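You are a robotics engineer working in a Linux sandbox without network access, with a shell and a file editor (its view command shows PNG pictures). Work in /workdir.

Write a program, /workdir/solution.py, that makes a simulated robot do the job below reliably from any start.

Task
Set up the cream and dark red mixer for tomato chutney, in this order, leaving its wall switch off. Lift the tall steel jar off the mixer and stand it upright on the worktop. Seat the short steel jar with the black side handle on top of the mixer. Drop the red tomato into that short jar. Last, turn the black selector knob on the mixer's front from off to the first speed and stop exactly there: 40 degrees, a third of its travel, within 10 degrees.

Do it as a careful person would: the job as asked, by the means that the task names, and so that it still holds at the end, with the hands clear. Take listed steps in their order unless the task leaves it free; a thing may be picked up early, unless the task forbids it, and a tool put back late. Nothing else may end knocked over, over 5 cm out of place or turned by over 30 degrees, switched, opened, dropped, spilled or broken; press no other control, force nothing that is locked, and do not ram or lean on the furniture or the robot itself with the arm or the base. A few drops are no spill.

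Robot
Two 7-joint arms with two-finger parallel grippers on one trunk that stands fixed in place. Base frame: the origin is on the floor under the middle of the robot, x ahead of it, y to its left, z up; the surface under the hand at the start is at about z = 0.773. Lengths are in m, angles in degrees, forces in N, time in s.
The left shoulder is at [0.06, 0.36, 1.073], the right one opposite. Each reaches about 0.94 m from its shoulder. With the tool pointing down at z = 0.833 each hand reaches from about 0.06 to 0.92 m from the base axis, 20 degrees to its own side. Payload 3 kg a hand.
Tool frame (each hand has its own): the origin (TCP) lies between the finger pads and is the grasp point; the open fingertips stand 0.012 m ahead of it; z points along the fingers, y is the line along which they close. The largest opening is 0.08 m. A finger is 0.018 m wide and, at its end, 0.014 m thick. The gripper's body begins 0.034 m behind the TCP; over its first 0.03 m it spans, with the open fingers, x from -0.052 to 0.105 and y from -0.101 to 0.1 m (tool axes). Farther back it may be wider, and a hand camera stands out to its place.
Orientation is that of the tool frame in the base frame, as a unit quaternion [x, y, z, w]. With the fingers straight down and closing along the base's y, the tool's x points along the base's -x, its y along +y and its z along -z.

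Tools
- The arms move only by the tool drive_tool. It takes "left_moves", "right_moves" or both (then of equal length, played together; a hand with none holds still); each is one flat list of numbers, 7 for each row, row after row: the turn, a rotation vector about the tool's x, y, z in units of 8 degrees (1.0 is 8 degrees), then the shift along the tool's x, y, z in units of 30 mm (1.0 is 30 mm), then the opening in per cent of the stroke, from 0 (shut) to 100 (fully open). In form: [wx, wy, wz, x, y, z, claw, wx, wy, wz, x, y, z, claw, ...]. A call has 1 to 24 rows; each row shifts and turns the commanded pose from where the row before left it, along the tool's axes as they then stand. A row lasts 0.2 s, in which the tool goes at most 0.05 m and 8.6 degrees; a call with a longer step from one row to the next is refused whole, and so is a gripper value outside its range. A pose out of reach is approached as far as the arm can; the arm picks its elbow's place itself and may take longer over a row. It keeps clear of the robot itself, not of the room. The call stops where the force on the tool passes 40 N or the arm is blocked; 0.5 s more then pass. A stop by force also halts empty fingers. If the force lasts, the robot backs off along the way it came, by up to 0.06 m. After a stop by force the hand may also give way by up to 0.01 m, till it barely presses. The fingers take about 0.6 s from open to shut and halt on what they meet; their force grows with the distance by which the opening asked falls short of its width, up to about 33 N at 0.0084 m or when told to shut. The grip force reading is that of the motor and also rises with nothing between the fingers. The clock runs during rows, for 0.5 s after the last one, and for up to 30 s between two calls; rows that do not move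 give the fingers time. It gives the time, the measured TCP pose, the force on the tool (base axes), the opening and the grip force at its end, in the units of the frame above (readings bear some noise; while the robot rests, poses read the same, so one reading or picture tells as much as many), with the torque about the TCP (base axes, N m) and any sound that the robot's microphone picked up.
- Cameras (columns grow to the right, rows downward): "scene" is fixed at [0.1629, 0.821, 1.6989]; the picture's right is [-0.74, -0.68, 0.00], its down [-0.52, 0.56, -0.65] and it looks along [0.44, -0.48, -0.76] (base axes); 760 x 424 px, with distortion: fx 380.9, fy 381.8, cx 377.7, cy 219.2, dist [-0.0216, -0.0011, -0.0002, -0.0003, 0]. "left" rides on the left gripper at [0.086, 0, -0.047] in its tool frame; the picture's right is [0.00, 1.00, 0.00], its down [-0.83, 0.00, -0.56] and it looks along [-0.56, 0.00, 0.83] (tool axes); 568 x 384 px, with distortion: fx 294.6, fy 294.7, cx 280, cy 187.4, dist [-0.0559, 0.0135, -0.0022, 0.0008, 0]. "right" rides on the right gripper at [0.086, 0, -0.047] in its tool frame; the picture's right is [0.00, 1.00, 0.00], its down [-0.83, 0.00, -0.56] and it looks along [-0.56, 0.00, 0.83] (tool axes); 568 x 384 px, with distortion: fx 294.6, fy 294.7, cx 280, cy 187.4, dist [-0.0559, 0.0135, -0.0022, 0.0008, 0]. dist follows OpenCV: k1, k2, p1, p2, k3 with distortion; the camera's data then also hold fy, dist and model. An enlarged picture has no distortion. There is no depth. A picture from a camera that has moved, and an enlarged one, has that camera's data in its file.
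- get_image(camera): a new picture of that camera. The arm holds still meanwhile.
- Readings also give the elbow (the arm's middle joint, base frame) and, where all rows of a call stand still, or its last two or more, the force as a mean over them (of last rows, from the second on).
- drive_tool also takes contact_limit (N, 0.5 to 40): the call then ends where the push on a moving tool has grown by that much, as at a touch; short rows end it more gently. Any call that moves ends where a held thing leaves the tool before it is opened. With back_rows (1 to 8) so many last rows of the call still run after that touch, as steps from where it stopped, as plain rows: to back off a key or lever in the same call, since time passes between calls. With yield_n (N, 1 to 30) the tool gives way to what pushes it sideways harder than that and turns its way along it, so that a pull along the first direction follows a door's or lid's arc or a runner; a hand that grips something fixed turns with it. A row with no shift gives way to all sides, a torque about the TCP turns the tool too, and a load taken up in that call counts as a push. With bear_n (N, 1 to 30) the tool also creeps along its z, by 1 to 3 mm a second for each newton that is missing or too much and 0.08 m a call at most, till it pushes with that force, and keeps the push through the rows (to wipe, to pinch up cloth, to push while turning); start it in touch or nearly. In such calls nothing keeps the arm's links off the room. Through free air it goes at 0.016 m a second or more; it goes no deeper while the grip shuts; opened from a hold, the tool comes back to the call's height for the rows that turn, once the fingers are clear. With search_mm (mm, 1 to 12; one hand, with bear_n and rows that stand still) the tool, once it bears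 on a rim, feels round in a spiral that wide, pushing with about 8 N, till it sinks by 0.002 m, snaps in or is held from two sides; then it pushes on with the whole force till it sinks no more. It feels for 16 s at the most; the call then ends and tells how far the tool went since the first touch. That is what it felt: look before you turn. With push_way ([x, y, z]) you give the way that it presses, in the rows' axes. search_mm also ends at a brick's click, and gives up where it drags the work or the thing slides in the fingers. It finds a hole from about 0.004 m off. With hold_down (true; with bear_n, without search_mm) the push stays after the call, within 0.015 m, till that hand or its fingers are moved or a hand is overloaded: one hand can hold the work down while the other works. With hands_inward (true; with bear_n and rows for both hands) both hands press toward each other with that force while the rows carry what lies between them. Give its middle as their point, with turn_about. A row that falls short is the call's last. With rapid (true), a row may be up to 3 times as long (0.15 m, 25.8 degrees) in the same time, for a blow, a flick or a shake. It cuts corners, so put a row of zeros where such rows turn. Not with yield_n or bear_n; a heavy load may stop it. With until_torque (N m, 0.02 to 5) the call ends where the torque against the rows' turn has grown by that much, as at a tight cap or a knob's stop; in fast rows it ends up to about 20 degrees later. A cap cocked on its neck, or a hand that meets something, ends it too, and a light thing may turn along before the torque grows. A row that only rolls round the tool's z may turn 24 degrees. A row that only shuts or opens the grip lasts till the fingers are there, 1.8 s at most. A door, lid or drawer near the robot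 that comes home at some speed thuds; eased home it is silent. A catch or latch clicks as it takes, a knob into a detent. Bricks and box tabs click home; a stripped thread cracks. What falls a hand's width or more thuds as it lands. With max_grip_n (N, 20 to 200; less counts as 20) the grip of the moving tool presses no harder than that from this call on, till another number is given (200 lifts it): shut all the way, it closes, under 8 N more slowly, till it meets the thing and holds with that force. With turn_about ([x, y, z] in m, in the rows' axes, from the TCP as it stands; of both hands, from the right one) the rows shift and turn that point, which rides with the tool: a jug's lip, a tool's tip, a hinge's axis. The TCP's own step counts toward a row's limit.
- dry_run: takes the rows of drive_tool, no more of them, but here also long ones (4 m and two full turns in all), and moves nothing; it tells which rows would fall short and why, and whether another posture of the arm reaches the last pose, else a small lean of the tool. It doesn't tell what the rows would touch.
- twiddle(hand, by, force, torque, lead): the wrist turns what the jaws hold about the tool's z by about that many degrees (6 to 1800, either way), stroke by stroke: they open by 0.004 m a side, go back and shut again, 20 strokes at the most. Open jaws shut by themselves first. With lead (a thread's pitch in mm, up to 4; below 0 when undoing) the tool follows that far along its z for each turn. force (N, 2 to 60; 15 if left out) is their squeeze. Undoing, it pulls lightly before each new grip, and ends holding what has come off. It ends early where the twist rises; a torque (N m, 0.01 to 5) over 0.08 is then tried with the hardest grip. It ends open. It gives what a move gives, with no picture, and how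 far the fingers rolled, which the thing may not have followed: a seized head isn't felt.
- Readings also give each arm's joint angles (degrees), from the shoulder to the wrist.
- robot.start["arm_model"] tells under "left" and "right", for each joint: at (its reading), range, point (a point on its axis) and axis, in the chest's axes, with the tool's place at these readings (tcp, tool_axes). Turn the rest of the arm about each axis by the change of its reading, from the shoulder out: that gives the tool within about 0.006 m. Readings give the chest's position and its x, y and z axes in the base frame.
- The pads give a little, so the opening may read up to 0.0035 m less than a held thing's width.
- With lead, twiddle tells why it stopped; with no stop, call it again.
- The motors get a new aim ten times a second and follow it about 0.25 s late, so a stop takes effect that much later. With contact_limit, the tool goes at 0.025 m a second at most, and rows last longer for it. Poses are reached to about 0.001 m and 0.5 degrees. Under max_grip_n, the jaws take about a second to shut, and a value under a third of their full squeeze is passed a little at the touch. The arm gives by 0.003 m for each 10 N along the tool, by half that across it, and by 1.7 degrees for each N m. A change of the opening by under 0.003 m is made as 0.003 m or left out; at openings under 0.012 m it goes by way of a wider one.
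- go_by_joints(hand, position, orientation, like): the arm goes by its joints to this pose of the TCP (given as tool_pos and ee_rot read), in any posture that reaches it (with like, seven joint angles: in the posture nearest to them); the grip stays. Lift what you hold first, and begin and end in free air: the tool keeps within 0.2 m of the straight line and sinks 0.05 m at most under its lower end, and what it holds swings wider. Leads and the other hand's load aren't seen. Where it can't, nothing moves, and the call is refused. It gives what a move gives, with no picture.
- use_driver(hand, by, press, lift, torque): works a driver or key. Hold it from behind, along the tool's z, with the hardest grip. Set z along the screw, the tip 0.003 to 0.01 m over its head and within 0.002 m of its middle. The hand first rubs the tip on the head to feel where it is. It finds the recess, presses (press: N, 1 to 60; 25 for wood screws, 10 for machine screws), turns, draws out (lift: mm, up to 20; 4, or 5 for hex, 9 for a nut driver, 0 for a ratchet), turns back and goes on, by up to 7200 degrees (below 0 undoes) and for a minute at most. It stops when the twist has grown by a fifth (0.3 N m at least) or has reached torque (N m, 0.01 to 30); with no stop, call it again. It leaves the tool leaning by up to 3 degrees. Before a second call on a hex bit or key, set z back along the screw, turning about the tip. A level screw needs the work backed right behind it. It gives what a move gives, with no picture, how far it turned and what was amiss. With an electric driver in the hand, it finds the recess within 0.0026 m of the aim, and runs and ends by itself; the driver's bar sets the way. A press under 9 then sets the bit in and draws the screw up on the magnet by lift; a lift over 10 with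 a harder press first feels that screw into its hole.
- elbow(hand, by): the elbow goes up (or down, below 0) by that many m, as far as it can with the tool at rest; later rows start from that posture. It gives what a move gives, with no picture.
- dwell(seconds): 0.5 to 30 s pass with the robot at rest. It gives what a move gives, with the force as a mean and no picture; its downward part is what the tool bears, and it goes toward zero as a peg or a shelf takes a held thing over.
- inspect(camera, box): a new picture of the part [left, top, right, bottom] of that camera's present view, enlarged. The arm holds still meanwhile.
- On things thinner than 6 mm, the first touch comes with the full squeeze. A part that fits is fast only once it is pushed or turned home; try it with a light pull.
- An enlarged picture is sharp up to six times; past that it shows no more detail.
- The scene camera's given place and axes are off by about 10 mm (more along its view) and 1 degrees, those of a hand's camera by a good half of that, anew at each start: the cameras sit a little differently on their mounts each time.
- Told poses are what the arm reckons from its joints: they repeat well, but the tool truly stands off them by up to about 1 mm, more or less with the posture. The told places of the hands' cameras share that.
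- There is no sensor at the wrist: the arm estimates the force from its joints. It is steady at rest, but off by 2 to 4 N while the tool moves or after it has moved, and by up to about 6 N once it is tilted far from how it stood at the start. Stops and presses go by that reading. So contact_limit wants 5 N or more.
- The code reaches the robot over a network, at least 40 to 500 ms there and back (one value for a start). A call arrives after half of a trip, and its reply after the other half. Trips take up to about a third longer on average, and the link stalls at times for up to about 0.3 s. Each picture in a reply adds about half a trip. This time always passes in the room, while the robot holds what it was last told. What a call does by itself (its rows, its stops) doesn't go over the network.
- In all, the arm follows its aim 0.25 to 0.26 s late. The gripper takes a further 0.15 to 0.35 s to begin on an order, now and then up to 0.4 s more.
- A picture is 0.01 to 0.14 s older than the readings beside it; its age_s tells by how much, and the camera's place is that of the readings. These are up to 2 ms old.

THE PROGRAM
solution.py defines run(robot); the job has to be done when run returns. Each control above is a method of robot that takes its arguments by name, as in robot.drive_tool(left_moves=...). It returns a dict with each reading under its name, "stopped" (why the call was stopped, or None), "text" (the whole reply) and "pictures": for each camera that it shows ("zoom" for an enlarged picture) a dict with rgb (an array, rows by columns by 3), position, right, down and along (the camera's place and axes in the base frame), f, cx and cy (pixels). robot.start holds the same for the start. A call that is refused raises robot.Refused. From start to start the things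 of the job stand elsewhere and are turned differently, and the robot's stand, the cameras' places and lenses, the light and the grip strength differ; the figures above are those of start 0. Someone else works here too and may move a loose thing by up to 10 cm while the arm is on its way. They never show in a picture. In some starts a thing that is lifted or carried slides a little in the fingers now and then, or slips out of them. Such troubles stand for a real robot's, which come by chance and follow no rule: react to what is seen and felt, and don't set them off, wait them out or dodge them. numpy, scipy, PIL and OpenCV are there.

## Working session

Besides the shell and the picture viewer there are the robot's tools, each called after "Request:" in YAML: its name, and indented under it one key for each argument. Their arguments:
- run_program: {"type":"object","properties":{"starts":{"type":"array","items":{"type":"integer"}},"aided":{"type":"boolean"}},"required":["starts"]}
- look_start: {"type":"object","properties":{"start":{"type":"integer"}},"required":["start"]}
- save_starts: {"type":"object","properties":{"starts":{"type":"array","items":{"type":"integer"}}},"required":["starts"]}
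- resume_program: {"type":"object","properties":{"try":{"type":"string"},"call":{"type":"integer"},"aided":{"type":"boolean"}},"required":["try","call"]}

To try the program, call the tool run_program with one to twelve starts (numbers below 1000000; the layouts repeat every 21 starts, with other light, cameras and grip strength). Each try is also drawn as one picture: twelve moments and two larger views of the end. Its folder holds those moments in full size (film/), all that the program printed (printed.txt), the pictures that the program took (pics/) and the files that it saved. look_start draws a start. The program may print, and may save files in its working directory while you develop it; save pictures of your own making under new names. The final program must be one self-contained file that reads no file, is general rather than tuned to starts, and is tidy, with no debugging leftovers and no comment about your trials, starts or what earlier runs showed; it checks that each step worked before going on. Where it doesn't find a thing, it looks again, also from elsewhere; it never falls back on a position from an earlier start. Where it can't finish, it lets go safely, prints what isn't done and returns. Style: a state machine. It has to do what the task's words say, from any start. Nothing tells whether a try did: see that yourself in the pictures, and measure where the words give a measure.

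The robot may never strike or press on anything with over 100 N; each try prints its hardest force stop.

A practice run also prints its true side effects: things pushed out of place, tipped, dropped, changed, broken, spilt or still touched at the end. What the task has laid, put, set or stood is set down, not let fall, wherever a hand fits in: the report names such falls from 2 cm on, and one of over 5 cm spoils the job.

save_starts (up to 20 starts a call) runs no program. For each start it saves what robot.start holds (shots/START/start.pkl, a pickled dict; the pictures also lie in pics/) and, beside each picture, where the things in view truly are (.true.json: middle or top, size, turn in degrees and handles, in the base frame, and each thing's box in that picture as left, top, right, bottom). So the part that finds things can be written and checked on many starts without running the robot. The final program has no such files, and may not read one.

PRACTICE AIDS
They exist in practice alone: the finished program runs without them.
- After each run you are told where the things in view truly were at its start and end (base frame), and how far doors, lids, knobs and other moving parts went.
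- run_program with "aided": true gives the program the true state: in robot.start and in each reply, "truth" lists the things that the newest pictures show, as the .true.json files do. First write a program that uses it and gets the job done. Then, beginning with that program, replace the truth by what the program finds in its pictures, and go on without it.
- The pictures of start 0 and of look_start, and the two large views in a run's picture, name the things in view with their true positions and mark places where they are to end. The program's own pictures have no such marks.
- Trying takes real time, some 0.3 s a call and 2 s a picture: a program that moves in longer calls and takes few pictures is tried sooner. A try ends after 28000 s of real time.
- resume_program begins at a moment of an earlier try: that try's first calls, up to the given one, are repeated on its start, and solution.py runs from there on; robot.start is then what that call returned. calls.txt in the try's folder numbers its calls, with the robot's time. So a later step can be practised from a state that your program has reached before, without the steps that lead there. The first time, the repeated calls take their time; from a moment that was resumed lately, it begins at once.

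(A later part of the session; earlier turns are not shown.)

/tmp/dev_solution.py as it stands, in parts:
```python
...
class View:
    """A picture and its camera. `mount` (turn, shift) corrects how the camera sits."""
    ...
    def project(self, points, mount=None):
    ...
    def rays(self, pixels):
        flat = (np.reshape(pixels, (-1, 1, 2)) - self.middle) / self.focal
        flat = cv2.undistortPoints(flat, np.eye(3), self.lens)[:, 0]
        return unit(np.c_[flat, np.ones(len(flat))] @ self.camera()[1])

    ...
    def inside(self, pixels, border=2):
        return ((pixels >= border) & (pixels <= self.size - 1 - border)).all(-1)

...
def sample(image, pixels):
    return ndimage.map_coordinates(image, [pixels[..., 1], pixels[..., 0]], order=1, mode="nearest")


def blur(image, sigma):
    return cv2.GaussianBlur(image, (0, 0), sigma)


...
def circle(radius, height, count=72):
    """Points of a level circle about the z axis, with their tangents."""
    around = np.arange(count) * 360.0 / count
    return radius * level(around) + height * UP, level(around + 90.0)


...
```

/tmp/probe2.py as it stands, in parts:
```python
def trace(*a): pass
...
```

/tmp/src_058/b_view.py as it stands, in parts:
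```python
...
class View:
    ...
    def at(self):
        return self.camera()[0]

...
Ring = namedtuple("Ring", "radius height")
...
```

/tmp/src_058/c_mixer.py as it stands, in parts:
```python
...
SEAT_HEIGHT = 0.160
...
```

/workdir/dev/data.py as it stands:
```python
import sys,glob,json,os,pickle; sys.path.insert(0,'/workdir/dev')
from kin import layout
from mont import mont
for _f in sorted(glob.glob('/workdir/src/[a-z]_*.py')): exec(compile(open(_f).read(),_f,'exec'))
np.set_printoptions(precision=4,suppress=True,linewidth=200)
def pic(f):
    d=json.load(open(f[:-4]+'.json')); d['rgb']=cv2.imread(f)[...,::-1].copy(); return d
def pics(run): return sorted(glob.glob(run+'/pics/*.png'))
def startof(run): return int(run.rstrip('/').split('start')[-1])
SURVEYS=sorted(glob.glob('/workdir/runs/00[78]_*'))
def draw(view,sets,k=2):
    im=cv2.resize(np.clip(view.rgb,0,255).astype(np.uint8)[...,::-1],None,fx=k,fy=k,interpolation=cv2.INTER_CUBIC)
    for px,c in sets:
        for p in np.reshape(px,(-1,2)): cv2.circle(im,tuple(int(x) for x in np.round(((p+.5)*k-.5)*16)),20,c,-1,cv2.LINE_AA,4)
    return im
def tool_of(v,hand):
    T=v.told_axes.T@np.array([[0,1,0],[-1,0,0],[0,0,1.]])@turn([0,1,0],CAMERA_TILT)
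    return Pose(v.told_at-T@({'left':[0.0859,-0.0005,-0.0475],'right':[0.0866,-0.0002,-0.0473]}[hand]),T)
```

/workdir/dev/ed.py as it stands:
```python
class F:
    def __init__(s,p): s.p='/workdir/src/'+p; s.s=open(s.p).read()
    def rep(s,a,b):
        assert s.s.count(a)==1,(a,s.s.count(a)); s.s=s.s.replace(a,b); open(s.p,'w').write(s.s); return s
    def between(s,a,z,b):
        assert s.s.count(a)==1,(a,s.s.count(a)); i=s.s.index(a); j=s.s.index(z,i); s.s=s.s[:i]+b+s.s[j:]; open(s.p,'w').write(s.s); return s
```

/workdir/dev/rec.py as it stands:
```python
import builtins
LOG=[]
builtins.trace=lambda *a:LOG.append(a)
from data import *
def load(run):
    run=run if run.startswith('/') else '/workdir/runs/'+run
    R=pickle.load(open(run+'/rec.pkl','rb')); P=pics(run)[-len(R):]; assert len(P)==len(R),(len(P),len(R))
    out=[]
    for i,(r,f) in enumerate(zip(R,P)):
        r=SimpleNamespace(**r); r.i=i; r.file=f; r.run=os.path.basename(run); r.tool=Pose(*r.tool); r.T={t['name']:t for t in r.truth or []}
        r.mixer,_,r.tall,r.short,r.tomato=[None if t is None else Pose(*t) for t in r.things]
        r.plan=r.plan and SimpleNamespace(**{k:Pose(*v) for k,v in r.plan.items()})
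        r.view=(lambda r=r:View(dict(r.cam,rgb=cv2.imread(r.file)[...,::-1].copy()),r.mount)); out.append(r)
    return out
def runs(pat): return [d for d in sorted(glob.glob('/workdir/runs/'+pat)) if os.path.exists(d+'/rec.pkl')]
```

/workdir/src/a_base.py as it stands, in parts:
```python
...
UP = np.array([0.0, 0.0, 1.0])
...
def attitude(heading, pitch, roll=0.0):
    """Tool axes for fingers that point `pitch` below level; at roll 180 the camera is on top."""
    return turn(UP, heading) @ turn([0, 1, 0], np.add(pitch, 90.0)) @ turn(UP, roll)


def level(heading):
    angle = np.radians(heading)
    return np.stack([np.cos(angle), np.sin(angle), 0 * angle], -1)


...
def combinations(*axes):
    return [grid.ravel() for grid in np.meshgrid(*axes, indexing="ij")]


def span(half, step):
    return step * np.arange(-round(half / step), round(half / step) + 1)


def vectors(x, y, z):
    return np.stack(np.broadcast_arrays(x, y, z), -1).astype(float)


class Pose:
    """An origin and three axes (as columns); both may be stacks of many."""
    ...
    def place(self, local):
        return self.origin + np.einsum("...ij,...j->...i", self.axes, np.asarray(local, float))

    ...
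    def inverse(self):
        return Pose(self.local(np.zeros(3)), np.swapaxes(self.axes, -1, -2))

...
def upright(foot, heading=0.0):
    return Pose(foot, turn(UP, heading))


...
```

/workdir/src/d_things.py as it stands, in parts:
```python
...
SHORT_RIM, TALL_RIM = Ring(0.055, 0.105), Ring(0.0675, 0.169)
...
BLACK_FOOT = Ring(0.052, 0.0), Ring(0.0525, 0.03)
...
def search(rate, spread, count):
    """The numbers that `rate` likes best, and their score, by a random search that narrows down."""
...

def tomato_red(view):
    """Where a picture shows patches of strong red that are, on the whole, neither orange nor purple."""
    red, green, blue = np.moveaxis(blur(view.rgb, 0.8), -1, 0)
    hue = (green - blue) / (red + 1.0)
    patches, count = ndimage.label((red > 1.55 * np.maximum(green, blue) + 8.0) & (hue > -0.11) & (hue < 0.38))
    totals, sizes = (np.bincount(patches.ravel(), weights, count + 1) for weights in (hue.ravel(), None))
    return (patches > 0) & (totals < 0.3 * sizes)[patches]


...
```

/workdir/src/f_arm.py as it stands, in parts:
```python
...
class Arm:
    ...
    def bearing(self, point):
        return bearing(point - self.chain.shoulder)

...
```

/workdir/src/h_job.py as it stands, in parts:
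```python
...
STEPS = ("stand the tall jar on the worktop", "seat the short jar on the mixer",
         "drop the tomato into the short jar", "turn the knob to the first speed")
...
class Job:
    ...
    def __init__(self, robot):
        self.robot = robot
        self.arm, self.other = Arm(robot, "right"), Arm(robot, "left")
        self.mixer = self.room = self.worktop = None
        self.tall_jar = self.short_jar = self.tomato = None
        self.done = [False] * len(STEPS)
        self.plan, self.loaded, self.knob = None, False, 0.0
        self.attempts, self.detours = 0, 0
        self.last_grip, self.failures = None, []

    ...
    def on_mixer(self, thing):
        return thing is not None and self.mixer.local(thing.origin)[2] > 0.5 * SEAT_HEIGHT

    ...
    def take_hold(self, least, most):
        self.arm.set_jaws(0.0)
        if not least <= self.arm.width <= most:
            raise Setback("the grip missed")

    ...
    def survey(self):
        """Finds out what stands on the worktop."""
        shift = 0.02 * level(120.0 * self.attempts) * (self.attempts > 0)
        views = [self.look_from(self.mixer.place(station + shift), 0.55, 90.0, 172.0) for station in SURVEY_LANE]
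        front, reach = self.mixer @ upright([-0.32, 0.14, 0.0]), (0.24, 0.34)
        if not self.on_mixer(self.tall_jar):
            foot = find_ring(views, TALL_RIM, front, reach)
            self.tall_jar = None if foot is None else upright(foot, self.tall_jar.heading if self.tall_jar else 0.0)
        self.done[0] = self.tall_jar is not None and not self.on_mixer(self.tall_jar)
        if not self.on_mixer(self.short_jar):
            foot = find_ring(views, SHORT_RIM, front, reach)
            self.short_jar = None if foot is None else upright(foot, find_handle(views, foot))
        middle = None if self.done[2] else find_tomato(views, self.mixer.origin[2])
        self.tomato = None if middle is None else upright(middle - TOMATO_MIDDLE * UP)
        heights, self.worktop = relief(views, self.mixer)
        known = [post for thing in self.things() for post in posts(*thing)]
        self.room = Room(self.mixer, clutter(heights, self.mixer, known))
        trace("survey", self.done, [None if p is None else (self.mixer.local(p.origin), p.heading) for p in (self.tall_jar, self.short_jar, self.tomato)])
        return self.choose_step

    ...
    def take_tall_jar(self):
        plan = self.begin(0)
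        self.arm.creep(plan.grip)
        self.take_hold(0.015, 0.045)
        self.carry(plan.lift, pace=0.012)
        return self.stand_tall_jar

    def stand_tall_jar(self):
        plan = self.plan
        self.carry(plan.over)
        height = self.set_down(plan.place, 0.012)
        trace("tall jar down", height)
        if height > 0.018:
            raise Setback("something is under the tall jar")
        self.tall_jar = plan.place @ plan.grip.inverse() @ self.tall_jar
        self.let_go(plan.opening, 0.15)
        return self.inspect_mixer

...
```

View /tmp/falls.png

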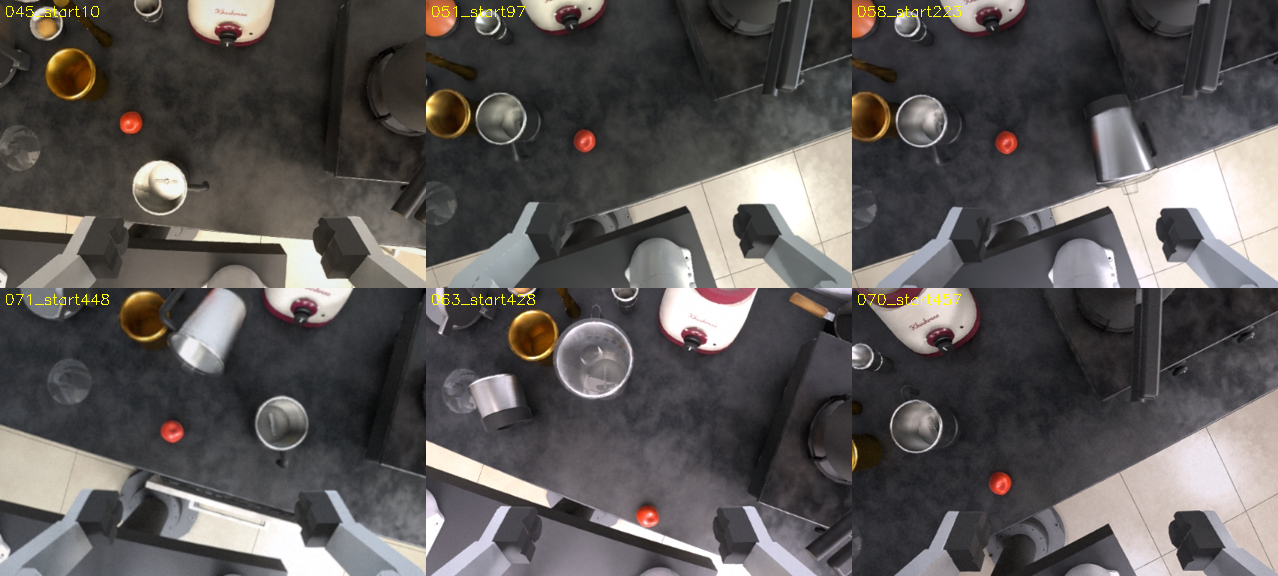

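```bash
cd /workdir/dev; cat > /tmp/e.py <<'E'
from ed import F
F('h_job.py').rep('''        self.done = [False] * len(STEPS)
''','''        self.done, self.tall_jar_set_down = [False] * len(STEPS), False
''').rep('''        self.done[0] = self.tall_jar is not None and not self.on_mixer(self.tall_jar)
''','''        self.done[0] = self.tall_jar_set_down and self.tall_jar is not None and not self.on_mixer(self.tall_jar)
''').rep('''        self.take_hold(0.015, 0.045)
''','''        self.take_hold(0.015, 0.045)
        self.done[0] = self.tall_jar_set_down = False
''').rep('''        self.tall_jar = plan.place @ plan.grip.inverse() @ self.tall_jar
''','''        self.tall_jar, self.tall_jar_set_down = plan.place @ plan.grip.inverse() @ self.tall_jar, True
''')
E
PYTHONPATH=.:$PYTHONPATH python /tmp/e.py; cp -r ../src /tmp/src_before_lying; sed -n 30,62p ../src/d_things.py; sed -n 1,139p ../src/b_view.py
```

```text
        tint = np.nan_to_num(view.lay_out(np.ptp(view.rgb, axis=2) / (view.rgb.max(2) + 20.0), grid))
        scores.append(-outward - cv2.filter2D(np.maximum(tint - 0.15, 0), -1, 1.5 * band / band.sum()))
    score = np.sort(scores, 0)[-3:].mean(0)
    trace("ring", ring.radius, round(float(score.max()), 2))
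    if score.max() < least:
        return None
    peak = norm(offsets - offsets.reshape(-1, 3)[score.argmax()]) < 0.005
    return around.place(np.average(offsets[peak], 0, np.maximum(score[peak] - 0.85 * score.max(), 0)))


def find_on_mixer(views, ring, mixer):
    """The foot of a jar that stands in the mixer's seat or is perched on its collar; None if there is none."""
    seat = mixer.raised(SEAT_HEIGHT)
    foot = find_ring(views, ring, seat, (0.012, 0.012))
    if foot is not None and norm(foot - seat.origin) < SEAT_PLAY:
        return foot
    return find_ring(views, ring, mixer.raised(COLLAR_TOP), (0.07, 0.07))


def find_handle(views, foot):
    """The heading of the short jar's handle, from its two edges and those of the blade in line with it."""
    headings = np.arange(0.0, 360.0, 2.0)
    bars = [(np.arange(0.060, 0.095, 0.003), 0.0072, 0.088), (span(0.026, 0.002), 0.0045, 0.038)]
    score = 0.0
    for view in views:
        shade = blur(view.shade, max(0.0005 * view.scale(foot), 0.6))
        for radii, half_width, height in bars:
            sides = np.multiply.outer([half_width - 0.0015, half_width + 0.0015], [-1.0, 1.0])
            points = vectors(radii[:, None], sides[..., None, None], height)
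            inner, outer = sample(shade, view.project(upright(foot, headings).place(points)))
            left, right = np.abs(np.tanh((outer - inner) / 0.15).mean(1))
            score = score + np.sqrt(left * right) + 0.25 * (left + right)
    return headings[score.argmax()]


# ---------------------------------------------------------------- pictures

class View:
    """A picture and its camera. `mount` (turn, shift) corrects how the camera sits."""

    def __init__(self, picture, mount):
        self.rgb = np.asarray(picture["rgb"], np.float32)
        self.told_at = np.array(picture["position"], float)
        self.told_axes = np.array([picture[name] for name in ("right", "down", "along")], float)
        self.focal = np.array([picture["f"], picture.get("fy", picture["f"])], float)
        self.middle = np.array([picture["cx"], picture["cy"]], float)
        self.lens = np.array(picture.get("dist", np.zeros(5)), float)
        self.size = np.array(self.rgb.shape[1::-1])
        self.mount = mount
        self.grey = self.rgb.mean(2)
        spread = np.ptp(self.rgb, axis=2) / (self.rgb.max(2) + 1.0)
        neutral = (spread < 0.35) & (self.grey > 25) & (self.grey < 240)
        cast = self.rgb[neutral].mean(0) if neutral.any() else np.ones(3)
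        self.rgb = self.rgb * (cast.mean() / cast).astype(np.float32)
        self.red = self.rgb[..., 0] - self.rgb[..., 1]
        self.shade = np.log(self.grey + 15.0)

    def camera(self, mount=None):
        mount = self.mount if mount is None else mount
        axes = Rotation.from_rotvec(mount[:3]).as_matrix() @ self.told_axes
        return self.told_at + mount[3:] @ self.told_axes, axes

    @property
    def at(self):
        return self.camera()[0]

    def project(self, points, mount=None):
        at, axes = self.camera(mount)
        local = (points - at) @ axes.T
        depth = np.maximum(local[..., 2], 1e-3)
        x, y = np.clip(local[..., 0] / depth, -1.6, 1.6), np.clip(local[..., 1] / depth, -1.6, 1.6)
        k1, k2, p1, p2, k3 = self.lens
        r = x * x + y * y
        radial = 1 + r * (k1 + r * (k2 + r * k3))
        bent = [x * radial + 2 * p1 * x * y + p2 * (r + 2 * x * x),
                y * radial + p1 * (r + 2 * y * y) + 2 * p2 * x * y]
        return self.middle + self.focal * np.stack(bent, -1)

    def rays(self, pixels):
        flat = (np.reshape(pixels, (-1, 1, 2)) - self.middle) / self.focal
        flat = cv2.undistortPoints(flat, np.eye(3), self.lens)[:, 0]
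        return unit(np.c_[flat, np.ones(len(flat))] @ self.camera()[1])

    def scale(self, point):
        """Pixels to the metre at a point."""
        at, axes = self.camera()
        return self.focal[0] / max((point - at) @ axes[2], 0.02)

    def inside(self, pixels, border=2):
        return ((pixels >= border) & (pixels <= self.size - 1 - border)).all(-1)

    def lay_out(self, image, points):
        """The image's values at a grid of points; NaN where they are out of sight."""
        pixels = self.project(points).astype(np.float32)
        return cv2.remap(image, pixels, None, cv2.INTER_LINEAR, borderValue=np.nan)

    def trace(self, pose, edges):
        """Pixels of a thing's edges (points, tangents), and the way across them from left to right."""
        points, tangents = edges
        pixels = self.project(pose.place(points))
        along = unit(self.project(pose.place(points + 1e-4 * tangents)) - pixels)
        return pixels, np.stack([-along[..., 1], along[..., 0]], -1)


def sample(image, pixels):
    return ndimage.map_coordinates(image, [pixels[..., 1], pixels[..., 0]], order=1, mode="nearest")


def blur(image, sigma):
    return cv2.GaussianBlur(image, (0, 0), sigma)


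def step_across(image, pixels, across, gap):
    """How much an image rises over edges, between `gap` pixels before and behind them."""
    smooth = blur(image, 0.4 * gap)
    return sample(smooth, pixels + gap * across) - sample(smooth, pixels - gap * across)


Ring = namedtuple("Ring", "radius height")


def circle(radius, height, count=72):
    """Points of a level circle about the z axis, with their tangents."""
    around = np.arange(count) * 360.0 / count
    return radius * level(around) + height * UP, level(around + 90.0)


def line(start, end, count):
    return np.linspace(start, end, count), np.tile(unit(np.subtract(end, start)), (count, 1))


def joined(curves):
    return [np.concatenate(part) for part in zip(*curves)]


def rise(image, sections):
    slope = ndimage.gaussian_filter1d(sample(image, sections), 2.0, order=1, mode="nearest")
    return np.maximum(slope, 0.0)


def dark_to_light(view, sections):
    return rise(view.grey, sections)


def red_to_cream(view, sections):
    return np.sqrt(rise(view.rgb[..., 1], sections) * rise(-view.red, sections))


class Sighting:
    """Where one picture shows a thing's edges, looked for within `reach` of where `pose` has them."""

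    def __init__(self, view, pose, edges, reach, change, tolerance):
        pixels, across = view.trace(pose, edges)
        scale = view.scale(pose.place(edges[0].mean(0)))
        offsets = span(max(reach * scale, 3.0), 0.5)
        response = change(view, pixels[:, None] + offsets[:, None] * across[:, None])
        best = response[:, 1:-1].argmax(1) + 1
        before, top, after = (response[np.arange(len(best)), best + k] for k in (-1, 0, 1))
        part = np.clip(0.5 * (after - before) / np.maximum(2 * top - before - after, 1e-6), -1, 1)
        pixels = pixels + (offsets[best] + 0.5 * part)[:, None] * across
        clear = (top > 2.0) & (top >= before) & (top >= after) & view.inside(pixels, 4)
        self.view, self.pose, self.noise = view, pose, max(tolerance * scale, 0.5)
        self.points, self.pixels, self.across = edges[0][clear], pixels[clear], across[clear]

    def misfit(self, pose, mount=None):
        offset = self.view.project(pose.place(self.points), mount) - self.pixels
        return (offset * self.across).sum(1) / self.noise


def tame(misfit, width):
    """Misfits squashed so that least squares pays little heed to outliers."""
    return np.sign(misfit) * width * np.sqrt(np.log1p((misfit / width) ** 2))
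```

```bash
cd /workdir/dev; sed -n 63,112p ../src/d_things.py; cat > /tmp/z.py <<'E'
from rec import *
rows=[]
for r,c in (('058_start223',[0.36,-0.56,0.84]),('071_start448',[0.74,-0.17,0.83]),('063_start428',None)):
    P=[p for p in pics('/workdir/runs/'+r) if 'zoom' not in p][-6:]; V=[View(pic(p),np.zeros(6)) for p in P]
    if c is None:
        v=V[3]; ray=v.rays(np.array([500-426,400-288.])*568/426)[0]; c=v.at+ray*(0.825-v.at[2])/ray[2]
    rows.append(np.hstack([cv2.resize(cv2.getRectSubPix(cv2.imread(P[k]),(170,170),tuple(map(float,V[k].project(np.array(c))))),(300,300),interpolation=cv2.INTER_CUBIC) for k in (0,1,3,5)]))
cv2.imwrite('/tmp/falls2.png',np.vstack(rows))
E
PYTHONPATH=.:$PYTHONPATH python /tmp/z.py
```

```text
def outline(camera, if_facing, if_averted):
    """The outline of a band between two rings, as seen from `camera` in the band's own axes."""
    (first, tangents), (second, _) = circle(*if_facing), circle(*if_averted)
    outward = np.cross(tangents, second - first) * (if_averted.height - if_facing.height)
    return np.where((outward * (camera - first)).sum(1, keepdims=True) > 0, first, second), tangents


def rim_match(view, jars, gap):
    """How well each of many poses of the short jar puts its rolled rim on a bright band of the picture."""
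    camera = jars.local(view.at).mean(0)
    score = 0.0
    for band, weight in ((RIM_OUTSIDE, -0.55), (RIM_INSIDE, 0.45)):
        points, tangents = outline(camera, *band)
        shown = view.inside(view.project(jars[:20, None].place(points))).any(0)
        pixels, across = view.trace(jars[:, None], (points[shown], tangents[shown]))
        seen = view.inside(pixels)
        steps = np.tanh(step_across(view.shade, pixels, across, gap) / 0.5)
        score = score + weight * (steps * seen).sum(1) / (seen.sum(1) + 2.0)
    return score


def past_rim(view, jars, points):
    """How far outside the short jar's rim the lines of sight to some of its points pass, for each of many poses."""
    sight = jars.local(view.at)[:, None] - points
    crossing = points + sight * (SHORT_RIM.height - points[:, 2:]) / sight[..., 2:]
    return norm(crossing[..., :2]) - SHORT_RIM.radius


def foot_match(view, light, jars, gap):
    """How well each of many poses of the short jar puts its foot on the border between black and the mixer."""
    camera = jars.local(view.at).mean(0)
    points, tangents = outline(camera, *BLACK_FOOT)
    near = np.abs(wrap(bearing(points) - bearing(camera))) < 45.0
    pixels, across = view.trace(jars[:, None], (points[near], tangents[near]))
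    shown = past_rim(view, jars, points[near]) > 0.0005
    return (shown * np.tanh(step_across(light, pixels, across, gap) / 0.8)).mean(1)


def floor_match(view, jars, gap):
    """How well each of many poses of the short jar puts its inner floor on a disc that is brighter than the wall."""
    edge = circle(*JAR_FLOOR, 36)
    pixels, across = view.trace(jars[:, None], edge)
    shown = past_rim(view, jars, edge[0]) < -0.006
    return (shown * np.tanh(step_across(view.shade, pixels, across, gap) / 0.2)).mean(1)


def search(rate, spread, count):
    """The numbers that `rate` likes best, and their score, by a random search that narrows down."""
```

View /tmp/falls2.png

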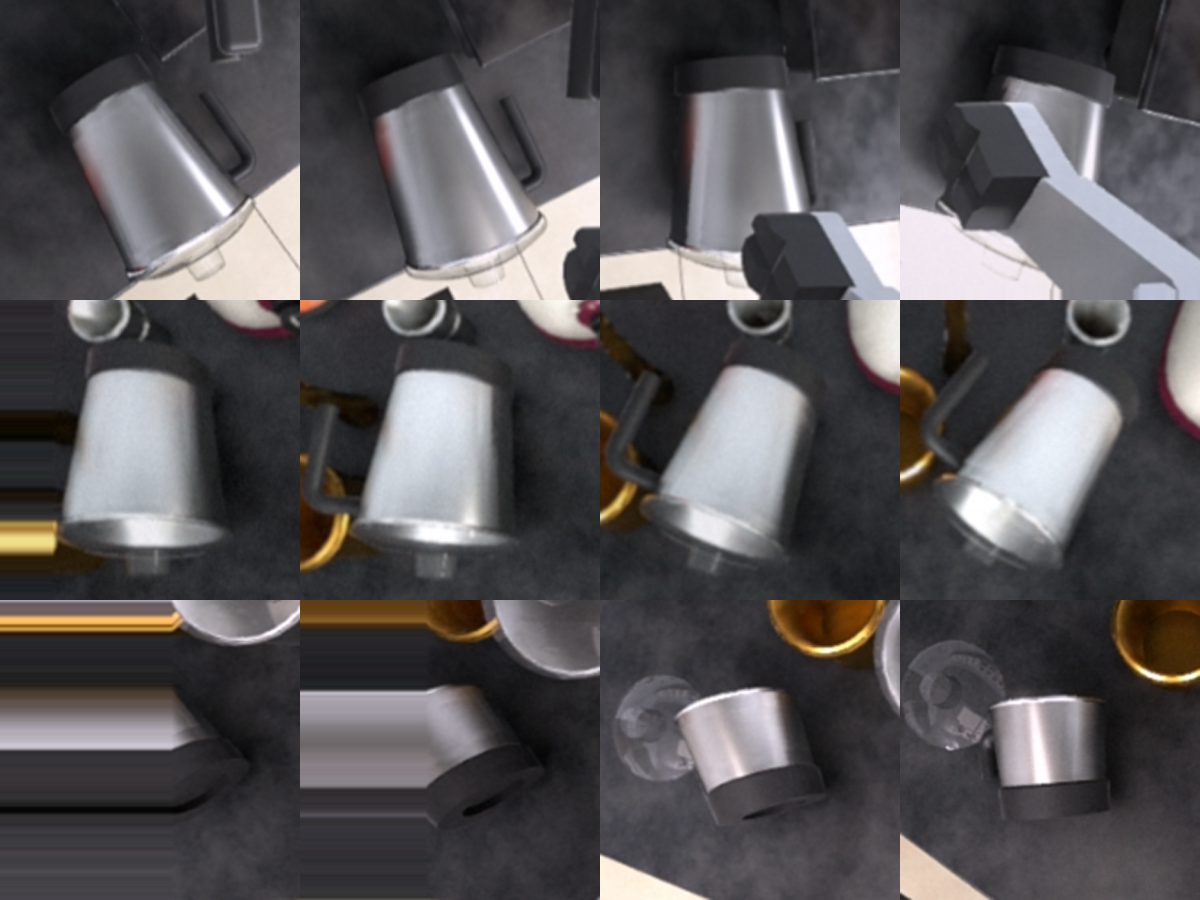

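```bash
cd /workdir/dev; sed -n 111,124p ../src/d_things.py; cat > /tmp/e.py <<'E'
from ed import F
F('d_things.py').rep('''def tomato_red(''','''def lying(rim, foot, heading):
    """The pose of a jar on its side, with its mouth towards `heading`; here the x axis is uppermost."""
    radius = BLACK_FOOT[0].radius
    return Pose(foot + radius * UP, attitude(heading, np.degrees((radius - rim.radius) / rim.height), 180.0))


def lying_match(views, rim, jars, gap):
    """How well each of many poses of a lying jar has a black foot, then plain steel, and an edge at the rim."""
    border, around = BLACK_FOOT[1].height, level(span(60.0, 20.0))
    heights = np.r_[0.006, border - gap, np.linspace(border + gap, rim.height - gap, 4), rim.height + gap]
    radii = np.interp(heights, [border, border + 0.005, rim.height], [BLACK_FOOT[1].radius, 0.048, rim.radius - 0.002])
    points = jars[:, None, None].place(radii[:, None, None] * around + heights[:, None, None] * UP)
    scores = []
    for view in views:
        pixels = view.project(points)
        pale = sample(blur(np.log(view.rgb.min(2) + 15.0), 0.6), pixels)
        steps = pale[:, 2] - pale[:, 1], pale[:, 2:6].min(1) - pale[:, :2].max(1), np.abs(pale[:, 5] - pale[:, 6])
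        streaky = np.abs(pale[:, [0, 2, 3, 4]] - pale[:, [1, 3, 4, 5]]).mean(1)
        scores.append(((np.tanh(np.divide(steps, 0.5)).mean(0) - streaky) * view.inside(pixels).all(1)).mean(1))
    return np.sort(scores, 0)[-3:].mean(0)


def find_lying_jar(views, rim, around, reach):
    """The pose of the jar with this rim if it lies on the worktop near `around`; else None."""
    x, y, headings = combinations(span(reach[0], 0.015), span(reach[1], 0.015), np.arange(0.0, 360.0, 15.0))
    feet, fits = around.place(vectors(x, y, 0.0)), []
    for k in np.argsort(-lying_match(views, rim, lying(rim, feet, headings), 0.011))[:8]:
        def jars(changes):
            return lying(rim, feet[k] + changes * [1.0, 1.0, 0.0], headings[k] + changes[..., 2])

        change, score = search(lambda changes: lying_match(views, rim, jars(changes), 0.004), [0.01, 0.01, 8.0], 300)
        fits.append((score, jars(change)))
    score, jar = max(fits, key=lambda fit: fit[0])
    trace("lying", rim.height, score, jar.origin, bearing(jar.axes[:, 2]))
    return jar if score > 0.4 else None


def tomato_red(''')
E
PYTHONPATH=.:$PYTHONPATH python /tmp/e.py; cat > /tmp/ly.py <<'E'
from rec import *
import time
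ims=[]
for r,rim,seat,yaw in (('058_start223',TALL_RIM,[0.808,-0.375,0.943],-1),('071_start448',TALL_RIM,[0.904,-0.367,0.933],-5),('063_start428',SHORT_RIM,[0.792,-0.234,0.931],-3),
    ('045_start10',TALL_RIM,[0.788,-0.317,0.928],-3),('051_start97',TALL_RIM,[0.808,-0.375,0.943],-1),('070_start457',TALL_RIM,[0.87,-0.362,0.927],-1),('045_start10',SHORT_RIM,[0.788,-0.317,0.928],-3),('070_start457',SHORT_RIM,[0.87,-0.362,0.927],-1)):
    P=[p for p in pics('/workdir/runs/'+r) if 'zoom' not in p][-6:]; V=[View(pic(p),np.zeros(6)) for p in P]
    mixer=upright(np.array(seat)-SEAT_HEIGHT*UP,yaw); t=time.time()
    jar=find_lying_jar(V,rim,mixer@upright([-0.30,0.14,0]),(0.28,0.36)); print(r,LOG[-1],round(time.time()-t,1))
    if jar:
        print('   lid',jar.place([0,0,0.192]))
        for k in (1,4) if rim is TALL_RIM else (3,5):
            v=V[k]; im=draw(v,[(v.project(jar.place(circle(*g,24)[0])),(0,255,0)) for g in (rim,BLACK_FOOT[1],Ring(0.017,0.2))],2)
            ims.append(cv2.resize(cv2.getRectSubPix(im,(340,340),tuple(map(float,2*v.project(jar.place([0,0,.09]))))),(220,220),interpolation=cv2.INTER_AREA))
cv2.imwrite('/tmp/ly.png',np.hstack(ims))
E
PYTHONPATH=.:$PYTHONPATH python /tmp/ly.py
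```

```text
def search(rate, spread, count):
    """The numbers that `rate` likes best, and their score, by a random search that narrows down."""
    random = np.random.default_rng(0)
    trials = random.normal(0.0, spread, (count, len(spread)))
    for gap in np.geomspace(3.5, 1.3, 16):
        score = rate(trials, gap)
        best = trials[np.argsort(-score)[:60]]
        steps = random.multivariate_normal(0 * best[0], 0.6 * np.cov(best.T) + np.diag(spread) ** 2 / 2000.0, 600)
        trials = np.r_[best, best[random.integers(30, size=len(steps))] + steps]
    return best[:10].mean(0), score.max()


def fit_held_jar(views, tool, guess):
    """The pose of the short jar over the mixer, where it may have slid and swung in the fingers; None if unseen.Traceback (most recent call last):
  File "/tmp/ly.py", line 8, in <module>
    jar=find_lying_jar(V,rim,mixer@upright([-0.30,0.14,0]),(0.28,0.36)); print(r,LOG[-1],round(time.time()-t,1))
  File "/workdir/src/d_things.py", line 193, in find_lying_jar
    change, score = search(lambda changes: lying_match(views, rim, jars(changes), 0.004), [0.01, 0.01, 8.0], 300)
                    ~~~~~~^^^^^^^^^^^^^^^^^^^^^^^^^^^^^^^^^^^^^^^^^^^^^^^^^^^^^^^^^^^^^^^^^^^^^^^^^^^^^^^^^^^^^^^
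  File "/workdir/src/d_things.py", line 116, in search
    score = rate(trials, gap)
TypeError: find_lying_jar.<locals>.<lambda>() takes 1 positional argument but 2 were given
```

View /tmp/ly.png

```text
The path /tmp/ly.png does not exist. Please provide a valid path.
```

```bash
cd /workdir && ls && wc src/*.py && cat src/d_things.py
```

```text
__pycache__
build.sh
dev
old
pics
runs
shots
solution.py
src
start0
view
  204   883  7863 src/a_base.py
  139   713  5891 src/b_view.py
  109   638  5451 src/c_mixer.py
  250  1665 13327 src/d_things.py
  118   735  6115 src/e_room.py
  177   967  8492 src/f_arm.py
  134   974  8270 src/g_plan.py
  366  1713 17562 src/h_job.py
 1497  8288 72971 total


# ---------------------------------------------------------------- jars, tomato and knob
# A jar's pose has the origin at its foot and the x axis towards its handle.

SHORT_RIM, TALL_RIM = Ring(0.055, 0.105), Ring(0.0675, 0.169)
RIM_OUTSIDE = Ring(0.055, 0.102), SHORT_RIM
RIM_INSIDE = Ring(0.0515, 0.105), Ring(0.0515, 0.104)
BLACK_FOOT = Ring(0.052, 0.0), Ring(0.0525, 0.03)
JAR_FLOOR = Ring(0.045, 0.029)
WALL_RADIUS = 0.05
LID_DOME = 0.189
TOMATO_RADIUS = 0.0265
TOMATO_MIDDLE = 0.0185


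def find_ring(views, ring, around, reach, step=0.0015, least=0.45):
    """The foot of the upright thing near `around` that shows this pale ring; None if there is none."""
    offsets = vectors(span(reach[0] + ring.radius, step)[:, None], span(reach[1] + ring.radius, step), 0.0)
    grid = around.place(offsets) + ring.height * UP
    spokes = vectors(span(ring.radius + 0.004, step)[:, None], span(ring.radius + 0.004, step), 0.0)
    edge = np.exp(-0.5 * ((norm(spokes) - ring.radius - 0.0005) / 0.001) ** 2)
    band = np.abs(norm(spokes) - ring.radius + 0.005) < 0.003
    scores = []
    for view in views:
        pale = blur(np.log(view.rgb.min(2) + 15.0), max(0.5 * step * view.scale(grid.mean((0, 1))), 0.5))
        slope = np.stack(np.gradient(blur(view.lay_out(pale, grid), 0.0015 / step), step), -1)
        slope = np.nan_to_num(slope / (norm(slope)[..., None] + 20.0))
        outward = sum(cv2.filter2D(slope[..., k], -1, edge * unit(spokes)[..., k] / edge.sum()) for k in (0, 1))
        tint = np.nan_to_num(view.lay_out(np.ptp(view.rgb, axis=2) / (view.rgb.max(2) + 20.0), grid))
        scores.append(-outward - cv2.filter2D(np.maximum(tint - 0.15, 0), -1, 1.5 * band / band.sum()))
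    score = np.sort(scores, 0)[-3:].mean(0)
    trace("ring", ring.radius, round(float(score.max()), 2))
    if score.max() < least:
        return None
    peak = norm(offsets - offsets.reshape(-1, 3)[score.argmax()]) < 0.005
    return around.place(np.average(offsets[peak], 0, np.maximum(score[peak] - 0.85 * score.max(), 0)))


def find_on_mixer(views, ring, mixer):
    """The foot of a jar that stands in the mixer's seat or is perched on its collar; None if there is none."""
    seat = mixer.raised(SEAT_HEIGHT)
    foot = find_ring(views, ring, seat, (0.012, 0.012))
    if foot is not None and norm(foot - seat.origin) < SEAT_PLAY:
        return foot
    return find_ring(views, ring, mixer.raised(COLLAR_TOP), (0.07, 0.07))


def find_handle(views, foot):
    """The heading of the short jar's handle, from its two edges and those of the blade in line with it."""
    headings = np.arange(0.0, 360.0, 2.0)
    bars = [(np.arange(0.060, 0.095, 0.003), 0.0072, 0.088), (span(0.026, 0.002), 0.0045, 0.038)]
    score = 0.0
    for view in views:
        shade = blur(view.shade, max(0.0005 * view.scale(foot), 0.6))
        for radii, half_width, height in bars:
            sides = np.multiply.outer([half_width - 0.0015, half_width + 0.0015], [-1.0, 1.0])
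            points = vectors(radii[:, None], sides[..., None, None], height)
            inner, outer = sample(shade, view.project(upright(foot, headings).place(points)))
            left, right = np.abs(np.tanh((outer - inner) / 0.15).mean(1))
            score = score + np.sqrt(left * right) + 0.25 * (left + right)
    return headings[score.argmax()]


def outline(camera, if_facing, if_averted):
    """The outline of a band between two rings, as seen from `camera` in the band's own axes."""
    (first, tangents), (second, _) = circle(*if_facing), circle(*if_averted)
    outward = np.cross(tangents, second - first) * (if_averted.height - if_facing.height)
    return np.where((outward * (camera - first)).sum(1, keepdims=True) > 0, first, second), tangents


def rim_match(view, jars, gap):
    """How well each of many poses of the short jar puts its rolled rim on a bright band of the picture."""
    camera = jars.local(view.at).mean(0)
    score = 0.0
    for band, weight in ((RIM_OUTSIDE, -0.55), (RIM_INSIDE, 0.45)):
        points, tangents = outline(camera, *band)
        shown = view.inside(view.project(jars[:20, None].place(points))).any(0)
        pixels, across = view.trace(jars[:, None], (points[shown], tangents[shown]))
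        seen = view.inside(pixels)
        steps = np.tanh(step_across(view.shade, pixels, across, gap) / 0.5)
        score = score + weight * (steps * seen).sum(1) / (seen.sum(1) + 2.0)
    return score


def past_rim(view, jars, points):
    """How far outside the short jar's rim the lines of sight to some of its points pass, for each of many poses."""
    sight = jars.local(view.at)[:, None] - points
    crossing = points + sight * (SHORT_RIM.height - points[:, 2:]) / sight[..., 2:]
    return norm(crossing[..., :2]) - SHORT_RIM.radius


def foot_match(view, light, jars, gap):
    """How well each of many poses of the short jar puts its foot on the border between black and the mixer."""
    camera = jars.local(view.at).mean(0)
    points, tangents = outline(camera, *BLACK_FOOT)
    near = np.abs(wrap(bearing(points) - bearing(camera))) < 45.0
    pixels, across = view.trace(jars[:, None], (points[near], tangents[near]))
    shown = past_rim(view, jars, points[near]) > 0.0005
    return (shown * np.tanh(step_across(light, pixels, across, gap) / 0.8)).mean(1)


def floor_match(view, jars, gap):
    """How well each of many poses of the short jar puts its inner floor on a disc that is brighter than the wall."""
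    edge = circle(*JAR_FLOOR, 36)
    pixels, across = view.trace(jars[:, None], edge)
    shown = past_rim(view, jars, edge[0]) < -0.006
    return (shown * np.tanh(step_across(view.shade, pixels, across, gap) / 0.2)).mean(1)


def search(rate, spread, count):
    """The numbers that `rate` likes best, and their score, by a random search that narrows down."""
    random = np.random.default_rng(0)
    trials = random.normal(0.0, spread, (count, len(spread)))
    for gap in np.geomspace(3.5, 1.3, 16):
        score = rate(trials, gap)
        best = trials[np.argsort(-score)[:60]]
        steps = random.multivariate_normal(0 * best[0], 0.6 * np.cov(best.T) + np.diag(spread) ** 2 / 2000.0, 600)
        trials = np.r_[best, best[random.integers(30, size=len(steps))] + steps]
    return best[:10].mean(0), score.max()


def fit_held_jar(views, tool, guess):
    """The pose of the short jar over the mixer, where it may have slid and swung in the fingers; None if unseen.

    `tool` goes with the last view. The others only fill in the shadows behind the jar's foot.
    """
    view = views[-1]
    light = np.log(np.clip(np.max([each.rgb[..., 0] + each.red for each in views], 0), 30.0, 140.0))
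    across, axis = tool.axes[:, 1], guess.axes[:, 2]
    along = unit(np.cross(across, axis))

    def moved(x):
        swing = turn(across, x[..., 0]) @ turn(along, x[..., 1])
        return guess.shifted(x[..., 2:] @ [axis, along, across]).turned(swing, tool.origin)

    def rate(trials, gap):
        jars = moved(trials)
        wall, lean = norm(jars.local(tool.origin)[:, :2]) - WALL_RADIUS, jars.axes[..., 2] @ across
        strain = (wall / 0.002) ** 2 + (lean / 0.08) ** 2
        base = foot_match(view, light, jars, 1.2 * gap) + floor_match(view, jars, 1.2 * gap)
        return rim_match(view, jars, 2.0 * gap) + base - 0.02 * strain

    x, score = search(rate, [9.0, 3.5, 0.008, 0.005, 0.001], 20000)
    trace("fit", score, rim_match(view, moved(x)[None], 2.6), foot_match(view, light, moved(x)[None], 1.5), floor_match(view, moved(x)[None], 1.5))
    return moved(x) if score > 0.6 else None


def fit_standing_jar(views, guess, reach, rise=0.0005, tilt=0.3):
    """The pose of the short jar by its rim, about as far from `guess` as the other figures say; None if unseen."""
    def moved(x):
        swing = turn([1, 0, 0], x[..., 3]) @ turn([0, 1, 0], x[..., 4])
        return guess.turned(swing, guess.place(SHORT_RIM.height * UP)).shifted(x[..., :3])

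    def rate(trials, gap):
        return np.mean([rim_match(view, moved(trials), gap) for view in views], 0) - 0.0001 * moved(trials).tilt ** 2

    x, score = search(rate, [reach, reach, rise, tilt, tilt], 6000)
    trace("standing", score, x)
    return moved(x) if score > 0.35 else None


def lying(rim, foot, heading):
    """The pose of a jar on its side, with its mouth towards `heading`; here the x axis is uppermost."""
    radius = BLACK_FOOT[0].radius
    return Pose(foot + radius * UP, attitude(heading, np.degrees((radius - rim.radius) / rim.height), 180.0))


def lying_match(views, rim, jars, gap):
    """How well each of many poses of a lying jar has a black foot, then plain steel, and an edge at the rim."""
    border, around = BLACK_FOOT[1].height, level(span(60.0, 20.0))
    heights = np.r_[0.006, border - gap, np.linspace(border + gap, rim.height - gap, 4), rim.height + gap]
    radii = np.interp(heights, [border, border + 0.005, rim.height], [BLACK_FOOT[1].radius, 0.048, rim.radius - 0.002])
    points = jars[:, None, None].place(radii[:, None, None] * around + heights[:, None, None] * UP)
    scores = []
    for view in views:
        pixels = view.project(points)
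        pale = sample(blur(np.log(view.rgb.min(2) + 15.0), 0.6), pixels)
        steps = pale[:, 2] - pale[:, 1], pale[:, 2:6].min(1) - pale[:, :2].max(1), np.abs(pale[:, 5] - pale[:, 6])
        streaky = np.abs(pale[:, [0, 2, 3, 4]] - pale[:, [1, 3, 4, 5]]).mean(1)
        scores.append(((np.tanh(np.divide(steps, 0.5)).mean(0) - streaky) * view.inside(pixels).all(1)).mean(1))
    return np.sort(scores, 0)[-3:].mean(0)


def find_lying_jar(views, rim, around, reach):
    """The pose of the jar with this rim if it lies on the worktop near `around`; else None."""
    x, y, headings = combinations(span(reach[0], 0.015), span(reach[1], 0.015), np.arange(0.0, 360.0, 15.0))
    feet, fits = around.place(vectors(x, y, 0.0)), []
    for k in np.argsort(-lying_match(views, rim, lying(rim, feet, headings), 0.011))[:8]:
        def jars(changes):
            return lying(rim, feet[k] + changes * [1.0, 1.0, 0.0], headings[k] + changes[..., 2])

        change, score = search(lambda changes: lying_match(views, rim, jars(changes), 0.004), [0.01, 0.01, 8.0], 300)
        fits.append((score, jars(change)))
    score, jar = max(fits, key=lambda fit: fit[0])
    trace("lying", rim.height, score, jar.origin, bearing(jar.axes[:, 2]))
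    return jar if score > 0.4 else None


def tomato_red(view):
    """Where a picture shows patches of strong red that are, on the whole, neither orange nor purple."""
    red, green, blue = np.moveaxis(blur(view.rgb, 0.8), -1, 0)
    hue = (green - blue) / (red + 1.0)
    patches, count = ndimage.label((red > 1.55 * np.maximum(green, blue) + 8.0) & (hue > -0.11) & (hue < 0.38))
    totals, sizes = (np.bincount(patches.ravel(), weights, count + 1) for weights in (hue.ravel(), None))
    return (patches > 0) & (totals < 0.3 * sizes)[patches]


def red_balls(view, worktop):
    """For each round red patch of a tomato's size: its middle, and points on its outline."""
    mask = ndimage.binary_opening(ndimage.binary_fill_holes(tomato_red(view)), iterations=2)
    for contour in cv2.findContours(mask.astype(np.uint8), cv2.RETR_EXTERNAL, cv2.CHAIN_APPROX_NONE)[0]:
        rays = view.rays(cv2.convexHull(contour).astype(float))
        axis = unit(np.linalg.lstsq(rays, np.ones(len(rays)), rcond=None)[0])
        distance = (worktop + TOMATO_MIDDLE - view.at[2]) / min(axis[2], -1e-3)
        radii = distance * norm(np.cross(rays, axis)) / TOMATO_RADIUS
        if len(radii) >= 8 and abs(radii.mean() - 1.0) < 0.2 and radii.std() < 0.12:
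            yield view.at + distance * axis, view.at + distance * rays


def find_tomato(views, worktop):
    """The middle of the red ball on which most views agree; None if no two do."""
    found = np.reshape([middle for view in views for middle, _ in red_balls(view, worktop)], (-1, 3))
    together = norm(found[:, None] - found) < 0.008
    if not len(found) or together.sum(1).max() < 2:
        return None
    return found[together[together.sum(1).argmax()]].mean(0)


def tomato_in_jar(view, foot):
    x, y = span(0.036, 0.002)[:, None], span(0.036, 0.002)
    red = view.lay_out((view.red > 0.25 * view.rgb[..., 0] + 6.0).astype(np.float32), foot + vectors(x, y, 0.06))
    trace("red share", np.nan_to_num(red)[np.hypot(x, y) < 0.036].mean())
    return np.nan_to_num(red)[np.hypot(x, y) < 0.036].mean() > 0.08


def read_knob(view, mixer):
    """Degrees by which the white mark on the knob's face is turned clockwise from upright; None if unseen."""
    face = vectors(0.0, span(0.02, 0.0002)[:, None], span(0.02, 0.0002))
    pale, hub = np.nan_to_num(view.lay_out(view.rgb.min(2), mixer.place(KNOB_FACE + face))), norm(face) < 0.009
    labels, _ = ndimage.label(pale > 0.45 * pale[hub].max() + 0.55 * np.median(pale[hub]) + 5.0)
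    if not labels[hub].any():
        return None
    mark = face[labels == 1 + np.bincount(labels[hub])[1:].argmax()]
    _, sizes, ways = np.linalg.svd((mark - mark.mean(0)) / np.sqrt(len(mark)), full_matrices=False)
    trace("mark", len(mark), sizes, mark.mean(0))
    if len(mark) < 60 or not 0.0025 < sizes[0] < 0.005 or sizes[1] > 0.0014:
        return None
    way = ways[0] * np.sign(ways[0] @ mark.mean(0))
    return np.degrees(np.arctan2(-way[1], way[2]))
```

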